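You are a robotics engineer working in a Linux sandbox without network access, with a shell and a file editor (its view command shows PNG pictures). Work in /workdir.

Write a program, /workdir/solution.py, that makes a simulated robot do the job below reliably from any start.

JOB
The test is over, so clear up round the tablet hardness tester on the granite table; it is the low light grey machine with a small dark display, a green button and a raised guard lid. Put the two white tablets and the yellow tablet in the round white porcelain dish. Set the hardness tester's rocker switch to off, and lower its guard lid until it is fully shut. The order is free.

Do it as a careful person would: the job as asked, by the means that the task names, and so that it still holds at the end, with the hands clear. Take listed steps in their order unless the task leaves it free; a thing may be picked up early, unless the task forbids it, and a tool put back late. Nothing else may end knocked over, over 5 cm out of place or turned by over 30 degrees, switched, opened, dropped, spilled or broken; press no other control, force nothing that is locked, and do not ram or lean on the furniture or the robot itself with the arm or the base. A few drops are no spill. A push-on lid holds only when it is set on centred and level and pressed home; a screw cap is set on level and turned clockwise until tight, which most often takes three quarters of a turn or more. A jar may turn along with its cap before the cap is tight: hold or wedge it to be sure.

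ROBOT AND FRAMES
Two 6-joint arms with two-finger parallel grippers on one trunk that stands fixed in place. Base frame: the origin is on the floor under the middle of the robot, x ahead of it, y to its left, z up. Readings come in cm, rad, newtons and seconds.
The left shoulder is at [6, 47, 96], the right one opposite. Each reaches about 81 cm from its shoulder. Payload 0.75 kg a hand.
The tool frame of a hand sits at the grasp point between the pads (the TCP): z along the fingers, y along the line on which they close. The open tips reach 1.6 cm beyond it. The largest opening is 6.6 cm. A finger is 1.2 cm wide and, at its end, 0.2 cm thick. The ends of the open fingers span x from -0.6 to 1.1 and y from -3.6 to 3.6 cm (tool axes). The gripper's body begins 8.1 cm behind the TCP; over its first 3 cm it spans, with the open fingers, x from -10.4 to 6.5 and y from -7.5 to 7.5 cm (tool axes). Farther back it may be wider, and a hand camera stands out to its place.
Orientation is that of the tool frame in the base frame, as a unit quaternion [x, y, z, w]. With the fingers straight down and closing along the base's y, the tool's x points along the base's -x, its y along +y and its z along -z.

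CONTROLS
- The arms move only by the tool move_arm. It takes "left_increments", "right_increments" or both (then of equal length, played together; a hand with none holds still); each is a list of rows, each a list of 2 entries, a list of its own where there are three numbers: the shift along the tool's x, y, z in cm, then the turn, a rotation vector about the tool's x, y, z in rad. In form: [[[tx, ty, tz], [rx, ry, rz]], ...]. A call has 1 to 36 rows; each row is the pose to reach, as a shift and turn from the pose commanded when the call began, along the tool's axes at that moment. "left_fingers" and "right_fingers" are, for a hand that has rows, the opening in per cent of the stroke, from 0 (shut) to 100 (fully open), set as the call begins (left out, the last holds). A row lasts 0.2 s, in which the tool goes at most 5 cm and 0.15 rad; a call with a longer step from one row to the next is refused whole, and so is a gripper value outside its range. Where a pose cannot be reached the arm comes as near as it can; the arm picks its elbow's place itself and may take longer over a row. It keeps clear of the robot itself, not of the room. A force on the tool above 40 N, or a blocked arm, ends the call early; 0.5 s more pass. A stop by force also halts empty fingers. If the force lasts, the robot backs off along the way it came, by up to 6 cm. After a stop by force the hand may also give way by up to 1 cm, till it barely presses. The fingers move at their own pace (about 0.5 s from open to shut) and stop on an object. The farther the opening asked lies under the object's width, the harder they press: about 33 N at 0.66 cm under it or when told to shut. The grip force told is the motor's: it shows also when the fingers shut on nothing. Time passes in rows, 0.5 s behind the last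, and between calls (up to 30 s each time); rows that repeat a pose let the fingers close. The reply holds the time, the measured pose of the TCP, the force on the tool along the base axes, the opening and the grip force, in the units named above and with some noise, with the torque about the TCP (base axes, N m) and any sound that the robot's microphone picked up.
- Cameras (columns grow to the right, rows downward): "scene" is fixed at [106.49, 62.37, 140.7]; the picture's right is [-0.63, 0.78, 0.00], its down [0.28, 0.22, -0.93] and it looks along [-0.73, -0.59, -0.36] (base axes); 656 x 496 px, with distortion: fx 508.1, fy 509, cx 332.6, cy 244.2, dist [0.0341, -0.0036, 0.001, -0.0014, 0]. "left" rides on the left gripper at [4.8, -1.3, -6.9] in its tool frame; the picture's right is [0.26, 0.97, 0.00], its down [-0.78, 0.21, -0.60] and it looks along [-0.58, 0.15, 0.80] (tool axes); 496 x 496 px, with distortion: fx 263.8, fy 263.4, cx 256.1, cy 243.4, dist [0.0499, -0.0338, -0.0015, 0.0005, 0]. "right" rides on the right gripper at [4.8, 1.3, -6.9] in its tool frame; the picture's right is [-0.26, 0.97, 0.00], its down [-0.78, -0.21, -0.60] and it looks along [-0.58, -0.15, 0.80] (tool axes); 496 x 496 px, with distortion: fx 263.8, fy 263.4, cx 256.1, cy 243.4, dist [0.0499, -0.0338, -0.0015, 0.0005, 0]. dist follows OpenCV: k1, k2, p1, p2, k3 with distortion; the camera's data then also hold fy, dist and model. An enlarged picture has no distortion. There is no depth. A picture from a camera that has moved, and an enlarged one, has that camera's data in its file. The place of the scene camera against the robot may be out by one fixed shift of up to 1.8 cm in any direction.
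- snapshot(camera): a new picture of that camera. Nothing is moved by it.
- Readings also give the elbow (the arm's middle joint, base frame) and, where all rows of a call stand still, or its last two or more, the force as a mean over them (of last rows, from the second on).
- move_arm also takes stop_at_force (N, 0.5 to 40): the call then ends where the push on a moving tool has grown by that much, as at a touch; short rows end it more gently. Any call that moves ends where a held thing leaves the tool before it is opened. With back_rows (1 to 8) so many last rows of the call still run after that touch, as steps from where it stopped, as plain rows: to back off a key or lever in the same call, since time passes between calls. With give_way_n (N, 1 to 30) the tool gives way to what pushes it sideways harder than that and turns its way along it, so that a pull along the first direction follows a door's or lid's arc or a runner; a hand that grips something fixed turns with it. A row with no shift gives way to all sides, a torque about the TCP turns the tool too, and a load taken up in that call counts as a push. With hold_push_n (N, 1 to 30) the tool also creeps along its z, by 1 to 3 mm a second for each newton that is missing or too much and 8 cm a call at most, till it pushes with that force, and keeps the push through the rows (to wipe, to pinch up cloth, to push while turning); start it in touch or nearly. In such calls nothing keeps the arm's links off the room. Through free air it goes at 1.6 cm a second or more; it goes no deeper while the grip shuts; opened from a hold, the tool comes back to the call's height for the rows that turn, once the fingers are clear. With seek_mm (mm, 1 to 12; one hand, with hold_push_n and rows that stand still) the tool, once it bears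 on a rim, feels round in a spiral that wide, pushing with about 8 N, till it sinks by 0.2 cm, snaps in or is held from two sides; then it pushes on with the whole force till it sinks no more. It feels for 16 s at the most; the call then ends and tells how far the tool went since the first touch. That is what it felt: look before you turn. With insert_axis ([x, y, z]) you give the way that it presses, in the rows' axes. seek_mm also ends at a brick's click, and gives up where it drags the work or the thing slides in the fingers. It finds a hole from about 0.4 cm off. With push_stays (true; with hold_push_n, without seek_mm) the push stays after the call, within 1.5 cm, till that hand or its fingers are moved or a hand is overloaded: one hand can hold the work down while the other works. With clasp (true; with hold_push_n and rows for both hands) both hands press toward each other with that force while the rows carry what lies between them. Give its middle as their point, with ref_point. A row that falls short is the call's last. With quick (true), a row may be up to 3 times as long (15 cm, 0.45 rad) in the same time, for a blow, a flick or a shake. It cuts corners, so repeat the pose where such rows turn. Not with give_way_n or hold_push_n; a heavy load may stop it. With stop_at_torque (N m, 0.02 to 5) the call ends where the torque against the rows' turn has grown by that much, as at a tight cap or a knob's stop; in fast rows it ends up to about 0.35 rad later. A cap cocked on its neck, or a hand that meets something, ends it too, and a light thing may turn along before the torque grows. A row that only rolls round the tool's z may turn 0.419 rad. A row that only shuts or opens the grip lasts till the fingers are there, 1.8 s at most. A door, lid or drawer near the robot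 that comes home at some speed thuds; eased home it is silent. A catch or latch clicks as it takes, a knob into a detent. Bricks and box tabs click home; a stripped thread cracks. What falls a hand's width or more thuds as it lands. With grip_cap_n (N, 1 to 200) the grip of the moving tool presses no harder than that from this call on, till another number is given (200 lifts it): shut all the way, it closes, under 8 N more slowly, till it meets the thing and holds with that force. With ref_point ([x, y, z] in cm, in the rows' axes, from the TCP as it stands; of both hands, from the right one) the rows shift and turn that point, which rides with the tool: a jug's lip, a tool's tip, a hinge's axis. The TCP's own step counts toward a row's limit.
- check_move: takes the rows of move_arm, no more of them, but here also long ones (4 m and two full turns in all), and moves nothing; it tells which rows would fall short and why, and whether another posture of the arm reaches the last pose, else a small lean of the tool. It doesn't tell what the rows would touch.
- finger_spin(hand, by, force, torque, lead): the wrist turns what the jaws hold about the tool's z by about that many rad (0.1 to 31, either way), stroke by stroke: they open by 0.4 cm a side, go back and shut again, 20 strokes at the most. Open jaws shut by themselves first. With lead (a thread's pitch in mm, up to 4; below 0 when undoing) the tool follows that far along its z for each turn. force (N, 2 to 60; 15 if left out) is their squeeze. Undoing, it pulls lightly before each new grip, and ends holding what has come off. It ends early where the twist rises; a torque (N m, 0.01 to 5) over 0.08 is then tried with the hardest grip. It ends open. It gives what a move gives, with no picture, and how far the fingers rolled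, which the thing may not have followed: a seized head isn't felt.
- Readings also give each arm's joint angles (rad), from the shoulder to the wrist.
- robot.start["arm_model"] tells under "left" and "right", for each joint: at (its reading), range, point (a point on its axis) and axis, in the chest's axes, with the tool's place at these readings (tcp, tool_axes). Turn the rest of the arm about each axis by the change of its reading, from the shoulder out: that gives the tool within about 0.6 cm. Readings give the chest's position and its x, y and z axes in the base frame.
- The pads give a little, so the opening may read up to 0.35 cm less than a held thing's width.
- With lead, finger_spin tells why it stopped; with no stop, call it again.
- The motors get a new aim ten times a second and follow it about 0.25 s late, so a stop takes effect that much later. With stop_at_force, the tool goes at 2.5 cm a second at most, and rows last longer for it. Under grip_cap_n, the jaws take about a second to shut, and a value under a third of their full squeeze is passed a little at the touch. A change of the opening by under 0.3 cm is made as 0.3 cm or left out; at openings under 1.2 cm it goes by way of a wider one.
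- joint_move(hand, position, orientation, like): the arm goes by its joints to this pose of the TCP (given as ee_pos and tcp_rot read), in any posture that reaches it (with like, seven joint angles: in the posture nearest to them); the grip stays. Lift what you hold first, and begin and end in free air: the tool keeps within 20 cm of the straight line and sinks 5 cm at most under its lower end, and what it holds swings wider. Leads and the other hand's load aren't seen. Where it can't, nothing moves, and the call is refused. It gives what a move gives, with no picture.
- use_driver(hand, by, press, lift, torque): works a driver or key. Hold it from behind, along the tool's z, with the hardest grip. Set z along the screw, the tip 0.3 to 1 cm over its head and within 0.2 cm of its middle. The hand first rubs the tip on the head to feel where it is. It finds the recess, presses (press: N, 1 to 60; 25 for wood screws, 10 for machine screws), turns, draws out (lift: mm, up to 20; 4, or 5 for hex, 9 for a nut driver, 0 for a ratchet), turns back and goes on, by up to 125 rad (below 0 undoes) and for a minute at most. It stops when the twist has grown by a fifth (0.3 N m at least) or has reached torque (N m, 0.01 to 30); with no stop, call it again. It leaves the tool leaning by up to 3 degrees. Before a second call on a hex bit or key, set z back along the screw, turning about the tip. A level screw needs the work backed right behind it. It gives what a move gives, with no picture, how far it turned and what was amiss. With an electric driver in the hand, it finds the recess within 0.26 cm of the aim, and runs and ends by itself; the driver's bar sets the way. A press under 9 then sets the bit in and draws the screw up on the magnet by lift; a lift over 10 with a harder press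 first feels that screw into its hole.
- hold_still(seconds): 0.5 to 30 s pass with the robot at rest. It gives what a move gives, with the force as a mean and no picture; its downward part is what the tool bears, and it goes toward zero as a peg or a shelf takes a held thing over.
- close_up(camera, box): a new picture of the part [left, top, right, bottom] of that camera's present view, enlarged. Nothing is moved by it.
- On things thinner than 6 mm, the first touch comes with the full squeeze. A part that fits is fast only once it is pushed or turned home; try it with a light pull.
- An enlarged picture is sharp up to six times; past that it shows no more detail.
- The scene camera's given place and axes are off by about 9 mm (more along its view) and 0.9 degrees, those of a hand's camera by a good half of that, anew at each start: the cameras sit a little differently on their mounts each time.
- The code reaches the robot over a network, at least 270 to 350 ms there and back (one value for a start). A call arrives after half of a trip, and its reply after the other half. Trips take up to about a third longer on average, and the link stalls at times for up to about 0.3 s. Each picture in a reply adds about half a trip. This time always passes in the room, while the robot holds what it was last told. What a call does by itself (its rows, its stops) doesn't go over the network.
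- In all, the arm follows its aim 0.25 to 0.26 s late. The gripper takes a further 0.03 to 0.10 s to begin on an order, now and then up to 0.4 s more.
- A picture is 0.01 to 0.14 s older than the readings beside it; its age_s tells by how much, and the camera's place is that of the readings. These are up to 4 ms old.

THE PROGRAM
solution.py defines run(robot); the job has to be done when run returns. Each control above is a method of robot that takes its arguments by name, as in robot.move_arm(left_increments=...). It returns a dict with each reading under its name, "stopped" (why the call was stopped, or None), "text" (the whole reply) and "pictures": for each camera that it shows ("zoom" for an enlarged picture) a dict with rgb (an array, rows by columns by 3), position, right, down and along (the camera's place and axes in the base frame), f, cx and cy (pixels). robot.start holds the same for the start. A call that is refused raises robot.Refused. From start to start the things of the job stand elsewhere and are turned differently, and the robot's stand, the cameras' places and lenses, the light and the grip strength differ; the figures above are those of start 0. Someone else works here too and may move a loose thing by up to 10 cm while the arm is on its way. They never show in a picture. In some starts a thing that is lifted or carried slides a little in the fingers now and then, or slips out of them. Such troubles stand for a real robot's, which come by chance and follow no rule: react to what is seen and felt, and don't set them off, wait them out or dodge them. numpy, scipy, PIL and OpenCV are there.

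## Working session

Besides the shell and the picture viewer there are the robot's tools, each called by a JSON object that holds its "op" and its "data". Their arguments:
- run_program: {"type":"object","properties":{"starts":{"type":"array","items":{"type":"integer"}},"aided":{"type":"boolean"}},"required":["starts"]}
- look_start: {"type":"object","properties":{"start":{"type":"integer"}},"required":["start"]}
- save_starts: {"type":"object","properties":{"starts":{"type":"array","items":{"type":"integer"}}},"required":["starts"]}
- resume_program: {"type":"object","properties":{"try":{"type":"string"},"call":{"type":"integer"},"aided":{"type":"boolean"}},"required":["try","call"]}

Start 0 reads:
t: 0.0
left_ee_pos: [30.01, 47.06, 115.84]
left_tcp_rot: [0.0, 1.0, 0.0, -0.004]
left_force: [1.0, -0.9, -0.3]
left_moment: [-0.02, -0.07, -0.03]
left_width: 6.6
left_grip_force: 0.1
left_joint angles: [-0.002, -0.337, 0.0, 1.585, 0.0, 1.901, -0.003]
left_elbow: [1.7, 47.0, 126.28]
right_ee_pos: [30.02, -46.98, 115.88]
right_tcp_rot: [0.002, 1.0, 0.001, -0.003]
right_force: [-0.1, 0.7, -1.6]
right_moment: [0.0, -0.03, 0.0]
right_width: 6.6
right_grip_force: 0.0
right_joint angles: [0.0, -0.337, 0.0, 1.583, 0.002, 1.901, 0.003]
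right_elbow: [1.68, -47.0, 126.3]
chest position: [0.0, 0.01, 95.99]
chest axes: [[1.0, 0.0, 0.0], [0.0, 1.0, 0.0], [0.0, 0.0, 1.0]]
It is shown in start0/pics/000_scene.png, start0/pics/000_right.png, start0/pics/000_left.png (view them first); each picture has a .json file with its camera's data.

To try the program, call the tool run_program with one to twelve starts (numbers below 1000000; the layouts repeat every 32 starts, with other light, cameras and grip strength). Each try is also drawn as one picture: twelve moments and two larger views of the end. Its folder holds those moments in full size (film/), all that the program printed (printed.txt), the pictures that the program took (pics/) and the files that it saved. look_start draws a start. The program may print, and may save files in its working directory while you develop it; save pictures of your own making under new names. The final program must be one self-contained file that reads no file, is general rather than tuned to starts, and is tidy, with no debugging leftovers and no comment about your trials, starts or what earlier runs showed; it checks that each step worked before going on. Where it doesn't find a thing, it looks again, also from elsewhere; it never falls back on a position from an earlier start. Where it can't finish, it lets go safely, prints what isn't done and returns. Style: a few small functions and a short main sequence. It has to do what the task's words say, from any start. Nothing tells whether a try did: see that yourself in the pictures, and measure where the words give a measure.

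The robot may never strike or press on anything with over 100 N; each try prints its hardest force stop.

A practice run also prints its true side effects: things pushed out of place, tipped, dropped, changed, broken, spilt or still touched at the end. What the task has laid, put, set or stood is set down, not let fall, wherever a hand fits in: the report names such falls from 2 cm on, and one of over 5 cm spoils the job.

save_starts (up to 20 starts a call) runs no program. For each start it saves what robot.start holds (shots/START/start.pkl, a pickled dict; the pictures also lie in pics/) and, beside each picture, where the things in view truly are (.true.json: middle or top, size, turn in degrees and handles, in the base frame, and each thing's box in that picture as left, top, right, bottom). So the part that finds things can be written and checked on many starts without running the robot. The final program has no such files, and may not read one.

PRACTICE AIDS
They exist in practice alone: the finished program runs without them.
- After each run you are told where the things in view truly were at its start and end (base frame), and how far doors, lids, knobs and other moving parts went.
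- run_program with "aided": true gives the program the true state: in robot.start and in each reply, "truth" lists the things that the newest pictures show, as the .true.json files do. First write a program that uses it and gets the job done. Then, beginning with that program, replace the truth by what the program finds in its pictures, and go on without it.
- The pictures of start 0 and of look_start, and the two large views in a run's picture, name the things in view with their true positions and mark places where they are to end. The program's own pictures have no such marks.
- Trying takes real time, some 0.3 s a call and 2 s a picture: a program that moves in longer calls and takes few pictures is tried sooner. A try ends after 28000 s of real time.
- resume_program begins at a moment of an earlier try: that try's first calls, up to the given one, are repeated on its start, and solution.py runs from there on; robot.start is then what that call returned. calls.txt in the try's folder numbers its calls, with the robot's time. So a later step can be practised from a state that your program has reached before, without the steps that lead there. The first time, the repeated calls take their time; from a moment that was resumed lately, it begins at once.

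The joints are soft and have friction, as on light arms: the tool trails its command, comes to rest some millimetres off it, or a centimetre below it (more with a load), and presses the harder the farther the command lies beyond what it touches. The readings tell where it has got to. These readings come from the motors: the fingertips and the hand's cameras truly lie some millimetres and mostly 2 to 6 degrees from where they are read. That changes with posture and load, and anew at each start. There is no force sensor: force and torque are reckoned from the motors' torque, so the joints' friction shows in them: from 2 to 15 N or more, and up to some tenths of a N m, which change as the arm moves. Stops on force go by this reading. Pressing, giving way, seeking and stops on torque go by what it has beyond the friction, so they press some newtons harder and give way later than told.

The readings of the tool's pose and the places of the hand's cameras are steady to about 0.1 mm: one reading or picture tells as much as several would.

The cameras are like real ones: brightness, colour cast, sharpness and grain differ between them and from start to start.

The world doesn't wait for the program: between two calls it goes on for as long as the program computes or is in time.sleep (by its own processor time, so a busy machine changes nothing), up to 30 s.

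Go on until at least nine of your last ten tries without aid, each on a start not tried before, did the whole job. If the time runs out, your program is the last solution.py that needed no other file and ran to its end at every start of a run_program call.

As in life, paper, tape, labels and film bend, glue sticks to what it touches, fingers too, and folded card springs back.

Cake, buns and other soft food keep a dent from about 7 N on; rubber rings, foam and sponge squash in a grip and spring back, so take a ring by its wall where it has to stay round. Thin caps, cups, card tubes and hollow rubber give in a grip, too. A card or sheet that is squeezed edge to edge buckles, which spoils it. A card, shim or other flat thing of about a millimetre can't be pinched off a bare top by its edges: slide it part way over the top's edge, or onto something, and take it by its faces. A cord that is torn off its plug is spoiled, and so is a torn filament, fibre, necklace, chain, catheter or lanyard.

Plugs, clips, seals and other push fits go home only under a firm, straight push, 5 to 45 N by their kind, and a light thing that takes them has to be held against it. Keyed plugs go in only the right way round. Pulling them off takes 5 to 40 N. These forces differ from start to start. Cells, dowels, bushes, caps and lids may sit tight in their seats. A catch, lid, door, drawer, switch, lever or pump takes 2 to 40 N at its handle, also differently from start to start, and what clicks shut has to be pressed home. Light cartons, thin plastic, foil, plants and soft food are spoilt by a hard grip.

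```bash
cd /workdir && ls -laR . | head -50 && cat start0/pics/*.json && nproc && free -g && python3 -c "import cv2, scipy, numpy; print(cv2.__version__, scipy.__version__, numpy.__version__)"; pip list 2>/dev/null
```

```text
.:
total 16
drwxr-xr-x  4 agent agent 4096 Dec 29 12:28 .
drwxr-xr-x 22 root  root  4096 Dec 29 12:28 ..
drwxr-xr-x  2 agent agent 4096 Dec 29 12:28 pics
drwxr-xr-x  3 agent agent 4096 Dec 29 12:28 start0

./pics:
total 8
drwxr-xr-x 2 agent agent 4096 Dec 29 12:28 .
drwxr-xr-x 4 agent agent 4096 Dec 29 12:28 ..

./start0:
total 12
drwxr-xr-x 3 agent agent 4096 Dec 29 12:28 .
drwxr-xr-x 4 agent agent 4096 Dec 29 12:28 ..
drwxr-xr-x 2 agent agent 4096 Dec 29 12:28 pics

./start0/pics:
total 1124
drwxr-xr-x 2 agent agent   4096 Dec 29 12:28 .
drwxr-xr-x 3 agent agent   4096 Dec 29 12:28 ..
-rw-r--r-- 1 agent agent    273 Jan  1  1970 000_left.json
-rw-r--r-- 1 agent agent 289353 Jan  1  1970 000_left.png
-rw-r--r-- 1 agent agent    277 Jan  1  1970 000_right.json
-rw-r--r-- 1 agent agent 341099 Jan  1  1970 000_right.png
-rw-r--r-- 1 agent agent    274 Jan  1  1970 000_scene.json
-rw-r--r-- 1 agent agent 492985 Jan  1  1970 000_scene.png
{"position": [25.4, 45.73, 122.81], "right": [-0.2547, 0.967, 0.0006], "down": [0.7786, 0.2048, 0.5931], "along": [0.5734, 0.1515, -0.8051], "f": 263.8, "cx": 256.1, "cy": 243.4, "fy": 263.4, "dist": [0.0499, -0.0338, -0.0015, 0.0005, 0], "model": "radial", "age_s": 0.043}{"position": [25.13, -45.68, 122.79], "right": [0.2607, 0.9654, 0.0007], "down": [0.7763, -0.2101, 0.5943], "along": [0.5739, -0.1544, -0.8042], "f": 263.8, "cx": 256.1, "cy": 243.4, "fy": 263.4, "dist": [0.0499, -0.0338, -0.0015, 0.0005, 0], "model": "radial", "age_s": 0.021}{"position": [106.49, 62.37, 140.7], "right": [-0.6269, 0.7791, 0.0], "down":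 [0.2772, 0.2231, -0.9345], "along": [-0.7281, -0.5859, -0.3559], "f": 508.1, "cx": 332.6, "cy": 244.2, "fy": 509.0, "dist": [0.0341, -0.0036, 0.001, -0.0014, 0], "model": "radial", "age_s": 0.096}2
               total        used        free      shared  buff/cache   available
Mem:               3           0           3           0           0           3
Swap:              0           0           0
4.12.0 1.16.1 2.3.5
```

View /workdir/start0/pics/000_scene.png

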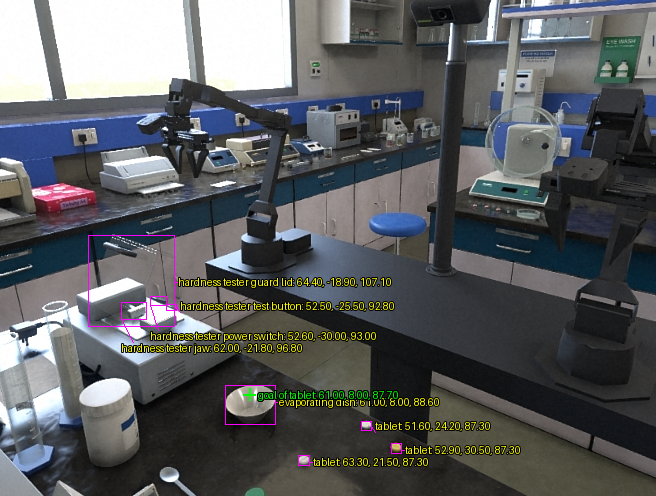

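View /workdir/start0/pics/000_right.png

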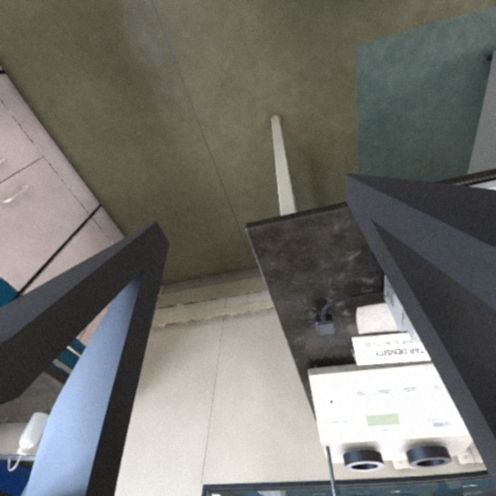

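View /workdir/start0/pics/000_left.png

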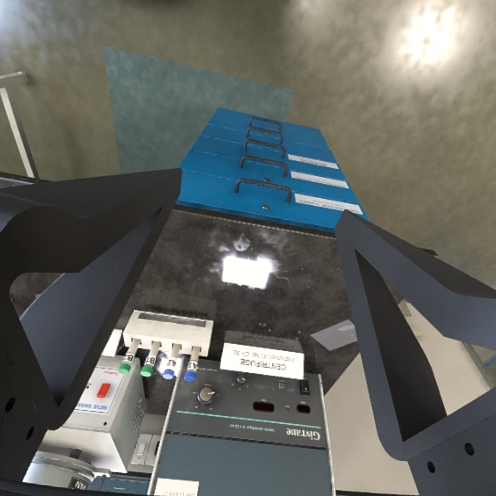

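{"op": "save_starts", "data": {"starts": [0,1,2,3,4,5,6,7,8,9,10,11,12,13,14,15,16,17,18,19]}}

```text
shots/0: start.pkl, pics/000_scene.true.json, pics/000_right.true.json, pics/000_left.true.json
shots/1: start.pkl, pics/000_scene.true.json, pics/000_right.true.json, pics/000_left.true.json
shots/2: start.pkl, pics/000_scene.true.json, pics/000_right.true.json, pics/000_left.true.json
shots/3: start.pkl, pics/000_scene.true.json, pics/000_right.true.json, pics/000_left.true.json
shots/4: start.pkl, pics/000_scene.true.json, pics/000_right.true.json, pics/000_left.true.json
shots/5: start.pkl, pics/000_scene.true.json, pics/000_right.true.json, pics/000_left.true.json
shots/6: start.pkl, pics/000_scene.true.json, pics/000_right.true.json, pics/000_left.true.json
shots/7: start.pkl, pics/000_scene.true.json, pics/000_right.true.json, pics/000_left.true.json
shots/8: start.pkl, pics/000_scene.true.json, pics/000_right.true.json, pics/000_left.true.json
shots/9: start.pkl, pics/000_scene.true.json, pics/000_right.true.json, pics/000_left.true.json
shots/10: start.pkl, pics/000_scene.true.json, pics/000_right.true.json, pics/000_left.true.json
shots/11: start.pkl, pics/000_scene.true.json, pics/000_right.true.json, pics/000_left.true.json
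shots/12: start.pkl, pics/000_scene.true.json, pics/000_right.true.json, pics/000_left.true.json
shots/13: start.pkl, pics/000_scene.true.json, pics/000_right.true.json, pics/000_left.true.json
shots/14: start.pkl, pics/000_scene.true.json, pics/000_right.true.json, pics/000_left.true.json
shots/15: start.pkl, pics/000_scene.true.json, pics/000_right.true.json, pics/000_left.true.json
shots/16: start.pkl, pics/000_scene.true.json, pics/000_right.true.json, pics/000_left.true.json
shots/17: start.pkl, pics/000_scene.true.json, pics/000_right.true.json, pics/000_left.true.json
shots/18: start.pkl, pics/000_scene.true.json, pics/000_right.true.json, pics/000_left.true.json
shots/19: start.pkl, pics/000_scene.true.json, pics/000_right.true.json, pics/000_left.true.json
```

{"op": "look_start", "data": {"start": 1}}

```text
t: 0.0
left_ee_pos: [30.02, 46.97, 115.82]
left_tcp_rot: [-0.001, 1.0, 0.0, -0.003]
left_force: [-0.6, 0.2, 0.1]
left_moment: [0.0, -0.06, 0.02]
left_width: 6.6
left_grip_force: 0.0
left_joint angles: [0.0, -0.337, 0.0, 1.587, 0.0, 1.901, 0.002]
left_elbow: [1.71, 46.99, 126.29]
right_ee_pos: [30.05, -47.03, 115.79]
right_tcp_rot: [0.0, 1.0, -0.001, -0.004]
right_force: [-0.4, -0.2, 0.1]
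right_moment: [0.02, -0.04, 0.02]
right_width: 6.6
right_grip_force: 0.1
right_joint angles: [0.0, -0.335, 0.0, 1.585, -0.002, 1.901, -0.002]
right_elbow: [1.71, -47.0, 126.29]
chest position: [0.0, 0.01, 96.02]
chest axes: [[1.0, 0.0, 0.0], [0.0, 1.0, 0.0], [0.0, 0.0, 1.0]]
pictures: runs/002_start1/pics/000_scene.png, runs/002_start1/pics/000_right.png, runs/002_start1/pics/000_left.png
```

```bash
cd /workdir && ls shots/0 shots/0/pics && cat shots/0/pics/*.true.json && python3 -c "
import pickle
d=pickle.load(open('shots/0/start.pkl','rb'))
for k,v in d.items():
    if k=='pictures':
        for c,p in v.items(): print(c,{a:(b if a!='rgb' else b.shape) for a,b in p.items()})
    else: print(k,repr(v))
"
```

```text
shots/0:
pics
start.pkl

shots/0/pics:
000_left.json
000_left.png
000_left.true.json
000_right.json
000_right.png
000_right.true.json
000_scene.json
000_scene.png
000_scene.true.json
{"time_s": 0.0, "things": [{"name": "tablet", "centre": [63.3, 21.5, 87.3], "size": [1.6, 1.6, 0.6], "yaw": 173.0, "tilt": 0, "foot_top_z": [87.0, 87.6]}, {"name": "evaporating dish", "centre": [61.0, 8.0, 88.6], "size": [8.0, 8.0, 3.2], "yaw": -78.0, "tilt": 0, "foot_top_z": [87.0, 90.2]}, {"name": "tablet", "centre": [51.6, 24.2, 87.3], "size": [1.6, 1.6, 0.6], "yaw": -111.0, "tilt": 0, "foot_top_z": [87.0, 87.6]}, {"name": "tablet", "centre": [52.9, 30.5, 87.3], "size": [1.6, 1.6, 0.6], "yaw": 100.0, "tilt": 0, "foot_top_z": [87.0, 87.6]}, {"name": "hardness tester power switch", "centre": [52.6, -30.0, 93.0], "handles": [[52.3, -30.0, 93.4]], "moves": "turns", "axis": [0.0, 1.0, 0.0], "pivot": [52.6, -30.0, 93.0], "now": 7.0, "shut_open": [-7.0, 7.0]}, {"name": "hardness tester guard lid", "centre": [64.4, -18.9, 107.1], "handles": [[65.6, -20.0, 111.1]], "moves": "turns",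 "axis": [0.0, 1.0, 0.0], "pivot": [68.7, -20.0, 100.0], "now": 59.7, "shut_open": [0.0, 100.0]}, {"name": "hardness tester test button", "centre": [52.5, -25.5, 92.8], "handles": [[52.4, -25.5, 93.0]], "moves": "slides", "axis": [0.65, 0.0, -0.76], "now": -0.0, "shut_open": [0.0, 0.2]}, {"name": "hardness tester jaw", "centre": [62.0, -21.8, 96.8], "moves": "slides", "axis": [0.0, 1.0, 0.0], "now": 0.0, "shut_open": [0.0, 4.0]}]}{"time_s": 0.0, "things": [{"name": "tablet", "centre": [63.3, 21.5, 87.3], "size": [1.6, 1.6, 0.6], "yaw": 173.0, "tilt": 0, "foot_top_z": [87.0, 87.6]}, {"name": "evaporating dish", "centre": [61.0, 8.0, 88.6], "size": [8.0, 8.0, 3.2], "yaw": -78.0, "tilt": 0, "foot_top_z": [87.0, 90.2]}, {"name": "tablet", "centre": [51.6, 24.2, 87.3], "size": [1.6, 1.6, 0.6], "yaw": -111.0, "tilt": 0, "foot_top_z": [87.0, 87.6]}, {"name": "tablet", "centre": [52.9, 30.5, 87.3], "size": [1.6, 1.6, 0.6], "yaw": 100.0, "tilt": 0, "foot_top_z": [87.0, 87.6]}, {"name": "hardness tester power switch", "centre": [52.6, -30.0, 93.0], "handles": [[52.3, -30.0, 93.4]], "moves": "turns", "axis": [0.0, 1.0, 0.0], "pivot": [52.6, -30.0, 93.0], "now": 7.0, "shut_open": [-7.0, 7.0]}, {"name": "hardness tester guard lid", "centre": [64.4, -18.9, 107.1], "handles": [[65.6, -20.0, 111.1]], "moves": "turns", "axis": [0.0, 1.0, 0.0], "pivot": [68.7, -20.0, 100.0], "now": 59.7, "shut_open": [0.0, 100.0]}, {"name": "hardness tester test button", "centre": [52.5, -25.5, 92.8], "handles": [[52.4, -25.5, 93.0]], "moves": "slides", "axis": [0.65, 0.0, -0.76], "now": -0.0, "shut_open": [0.0, 0.2]}, {"name": "hardness tester jaw", "centre": [62.0, -21.8, 96.8], "moves": "slides", "axis": [0.0, 1.0, 0.0], "now": 0.0, "shut_open": [0.0, 4.0]}]}{"time_s": 0.0, "things": [{"name": "tablet",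 "centre": [63.3, 21.5, 87.3], "size": [1.6, 1.6, 0.6], "yaw": 173.0, "tilt": 0, "foot_top_z": [87.0, 87.6], "box": [298, 455, 309, 465]}, {"name": "evaporating dish", "centre": [61.0, 8.0, 88.6], "size": [8.0, 8.0, 3.2], "yaw": -78.0, "tilt": 0, "foot_top_z": [87.0, 90.2], "box": [225, 385, 275, 424]}, {"name": "tablet", "centre": [51.6, 24.2, 87.3], "size": [1.6, 1.6, 0.6], "yaw": -111.0, "tilt": 0, "foot_top_z": [87.0, 87.6], "box": [361, 421, 371, 430]}, {"name": "tablet", "centre": [52.9, 30.5, 87.3], "size": [1.6, 1.6, 0.6], "yaw": 100.0, "tilt": 0, "foot_top_z": [87.0, 87.6], "box": [391, 443, 401, 453]}, {"name": "hardness tester power switch", "centre": [52.6, -30.0, 93.0], "handles": [[52.3, -30.0, 93.4]], "moves": "turns", "axis": [0.0, 1.0, 0.0], "pivot": [52.6, -30.0, 93.0], "now": 7.0, "shut_open": [-7.0, 7.0], "box": [150, 296, 166, 305]}, {"name": "hardness tester guard lid", "centre": [64.4, -18.9, 107.1], "handles": [[65.6, -20.0, 111.1]], "moves": "turns", "axis": [0.0, 1.0, 0.0], "pivot": [68.7, -20.0, 100.0], "now": 59.7, "shut_open": [0.0, 100.0], "box": [88, 235, 174, 326]}, {"name": "hardness tester test button", "centre": [52.5, -25.5, 92.8], "handles": [[52.4, -25.5, 93.0]], "moves": "slides", "axis": [0.65, 0.0, -0.76], "now": -0.0, "shut_open": [0.0, 0.2], "box": [166, 304, 176, 310]}, {"name": "hardness tester jaw", "centre": [62.0, -21.8, 96.8], "moves": "slides", "axis": [0.0, 1.0, 0.0], "now": 0.0, "shut_open": [0.0, 4.0], "box": [121, 302, 146, 319]}]}stopped None
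text 't: 0.0\nleft_ee_pos: [30.01, 47.06, 115.84]\nleft_tcp_rot: [0.0, 1.0, 0.0, -0.004]\nleft_force: [1.0, -0.9, -0.3]\nleft_moment: [-0.02, -0.07, -0.03]\nleft_width: 6.6\nleft_grip_force: 0.1\nleft_joint angles: [-0.002, -0.337, 0.0, 1.585, 0.0, 1.901, -0.003]\nleft_elbow: [1.7, 47.0, 126.28]\nright_ee_pos: [30.02, -46.98, 115.88]\nright_tcp_rot: [0.002, 1.0, 0.001, -0.003]\nright_force: [-0.1, 0.7, -1.6]\nright_moment: [0.0, -0.03, 0.0]\nright_width: 6.6\nright_grip_force: 0.0\nright_joint angles: [0.0, -0.337, 0.0, 1.583, 0.002, 1.901, 0.003]\nright_elbow: [1.68, -47.0, 126.3]\nchest position: [0.0, 0.01, 95.99]\nchest axes: [[1.0, 0.0, 0.0], [0.0, 1.0, 0.0], [0.0, 0.0, 1.0]]'
t 0.0
left_ee_pos [30.01, 47.06, 115.84]
left_tcp_rot [0.0, 1.0, 0.0, -0.004]
left_force [1.0, -0.9, -0.3]
left_moment [-0.02, -0.07, -0.03]
left_width 6.6
left_grip_force 0.1
left_joint angles [-0.002, -0.337, 0.0, 1.585, 0.0, 1.901, -0.003]
left_elbow [1.7, 47.0, 126.28]
right_ee_pos [30.02, -46.98, 115.88]
right_tcp_rot [0.002, 1.0, 0.001, -0.003]
right_force [-0.1, 0.7, -1.6]
right_moment [0.0, -0.03, 0.0]
right_width 6.6
right_grip_force 0.0
right_joint angles [0.0, -0.337, 0.0, 1.583, 0.002, 1.901, 0.003]
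right_elbow [1.68, -47.0, 126.3]
chest position [0.0, 0.01, 95.99]
chest axes [[1.0, 0.0, 0.0], [0.0, 1.0, 0.0], [0.0, 0.0, 1.0]]
scene {'position': array([106.49,  62.37, 140.7 ]), 'right': array([-0.6269,  0.7791,  0.    ]), 'down': array([ 0.2772,  0.2231, -0.9345]), 'along': array([-0.7281, -0.5859, -0.3559]), 'f': 508.1, 'cx': 332.6, 'cy': 244.2, 'fy': 509.0, 'dist': array([ 0.0341, -0.0036,  0.001 , -0.0014,  0.    ]), 'model': 'radial', 'age_s': 0.096, 'rgb': (496, 656, 3)}
right {'position': array([ 25.13, -45.68, 122.79]), 'right': array([2.607e-01, 9.654e-01, 7.000e-04]), 'down': array([ 0.7763, -0.2101,  0.5943]), 'along': array([ 0.5739, -0.1544, -0.8042]), 'f': 263.8, 'cx': 256.1, 'cy': 243.4, 'fy': 263.4, 'dist': array([ 0.0499, -0.0338, -0.0015,  0.0005,  0.    ]), 'model': 'radial', 'age_s': 0.021, 'rgb': (496, 496, 3)}
left {'position': array([ 25.4 ,  45.73, 122.81]), 'right': array([-2.547e-01,  9.670e-01,  6.000e-04]), 'down': array([0.7786, 0.2048, 0.5931]), 'along': array([ 0.5734,  0.1515, -0.8051]), 'f': 263.8, 'cx': 256.1, 'cy': 243.4, 'fy': 263.4, 'dist': array([ 0.0499, -0.0338, -0.0015,  0.0005,  0.    ]), 'model': 'radial', 'age_s': 0.043, 'rgb': (496, 496, 3)}
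arm_model {'left': {'at': [-0.00227, -0.3372, 0.0, 1.58476, 0.00052, 1.90101, -0.00314], 'range': [[-3.05433, 3.05433], [-1.81514, 1.22173], [0.0, 0.0], [0.03491, 3.10669], [-3.05433, 3.05433], [-1.8326, 2.19911], [-3.05433, 3.05433]], 'point': [[6.0, 47.0, -4.8], [6.0, 47.0, 0.0], [6.0, 47.0, 0.0], [1.69, 46.99, 30.28], [20.66, 47.03, 36.63], [30.14, 47.05, 39.81], [30.07, 47.05, 29.34]], 'axis': [[0.0, 0.0, -1.0], [-0.0022, 1.0, 0.0], [0.0, 0.0, 0.0], [-0.0022, 1.0, 0.0], [-0.9482, -0.0021, -0.3176], [-0.002, 1.0, -0.0006], [0.0069, 0.0006, 1.0]], 'slides': [False, False, False, False, False, False, False], 'tcp': [30.01, 47.04, 19.84], 'tool_axes': [[-1.0, 0.0003, 0.0061], [0.0003, 1.0, -0.0006], [-0.0061, -0.0006, -1.0]]}, 'right': {'at': [-0.00052, -0.33702, 0.0, 1.58319, 0.00157, 1.90101, 0.00279], 'range': [[-3.05433, 3.05433], [-1.81514, 1.22173], [0.0, 0.0], [0.03491, 3.10669], [-3.05433, 3.05433], [-1.8326, 2.19911], [-3.05433, 3.05433]], 'point': [[6.0, -47.0, -4.81], [6.0, -47.0, 0.0], [6.0, -47.0, 0.0], [1.7, -47.0, 30.28], [20.66, -47.01, 36.66], [30.14, -47.01, 39.85], [30.08, -47.0, 29.37]], 'axis': [[0.0, 0.0, 1.0], [0.0006, 1.0, 0.0], [0.0, 0.0, 0.0], [0.0006, 1.0, 0.0], [0.9478, -0.0006, 0.3189], [0.0001, 1.0, 0.0015], [-0.0057, 0.0015, -1.0]], 'slides': [False, False, False, False, False, False, False], 'tcp': [30.03, -46.98, 19.87], 'tool_axes': [[-1.0, 0.0037, 0.0049], [0.0037, 1.0, 0.0015], [-0.0049, 0.0015, -1.0]]}}
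```

{"op": "save_starts", "data": {"starts": [20,21,22,23,24,25,26,27,28,29,30,31]}}

```text
shots/20: start.pkl, pics/000_scene.true.json, pics/000_right.true.json, pics/000_left.true.json
shots/21: start.pkl, pics/000_scene.true.json, pics/000_right.true.json, pics/000_left.true.json
shots/22: start.pkl, pics/000_scene.true.json, pics/000_right.true.json, pics/000_left.true.json
shots/23: start.pkl, pics/000_scene.true.json, pics/000_right.true.json, pics/000_left.true.json
shots/24: start.pkl, pics/000_scene.true.json, pics/000_right.true.json, pics/000_left.true.json
shots/25: start.pkl, pics/000_scene.true.json, pics/000_right.true.json, pics/000_left.true.json
shots/26: start.pkl, pics/000_scene.true.json, pics/000_right.true.json, pics/000_left.true.json
shots/27: start.pkl, pics/000_scene.true.json, pics/000_right.true.json, pics/000_left.true.json
shots/28: start.pkl, pics/000_scene.true.json, pics/000_right.true.json, pics/000_left.true.json
shots/29: start.pkl, pics/000_scene.true.json, pics/000_right.true.json, pics/000_left.true.json
shots/30: start.pkl, pics/000_scene.true.json, pics/000_right.true.json, pics/000_left.true.json
shots/31: start.pkl, pics/000_scene.true.json, pics/000_right.true.json, pics/000_left.true.json
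```

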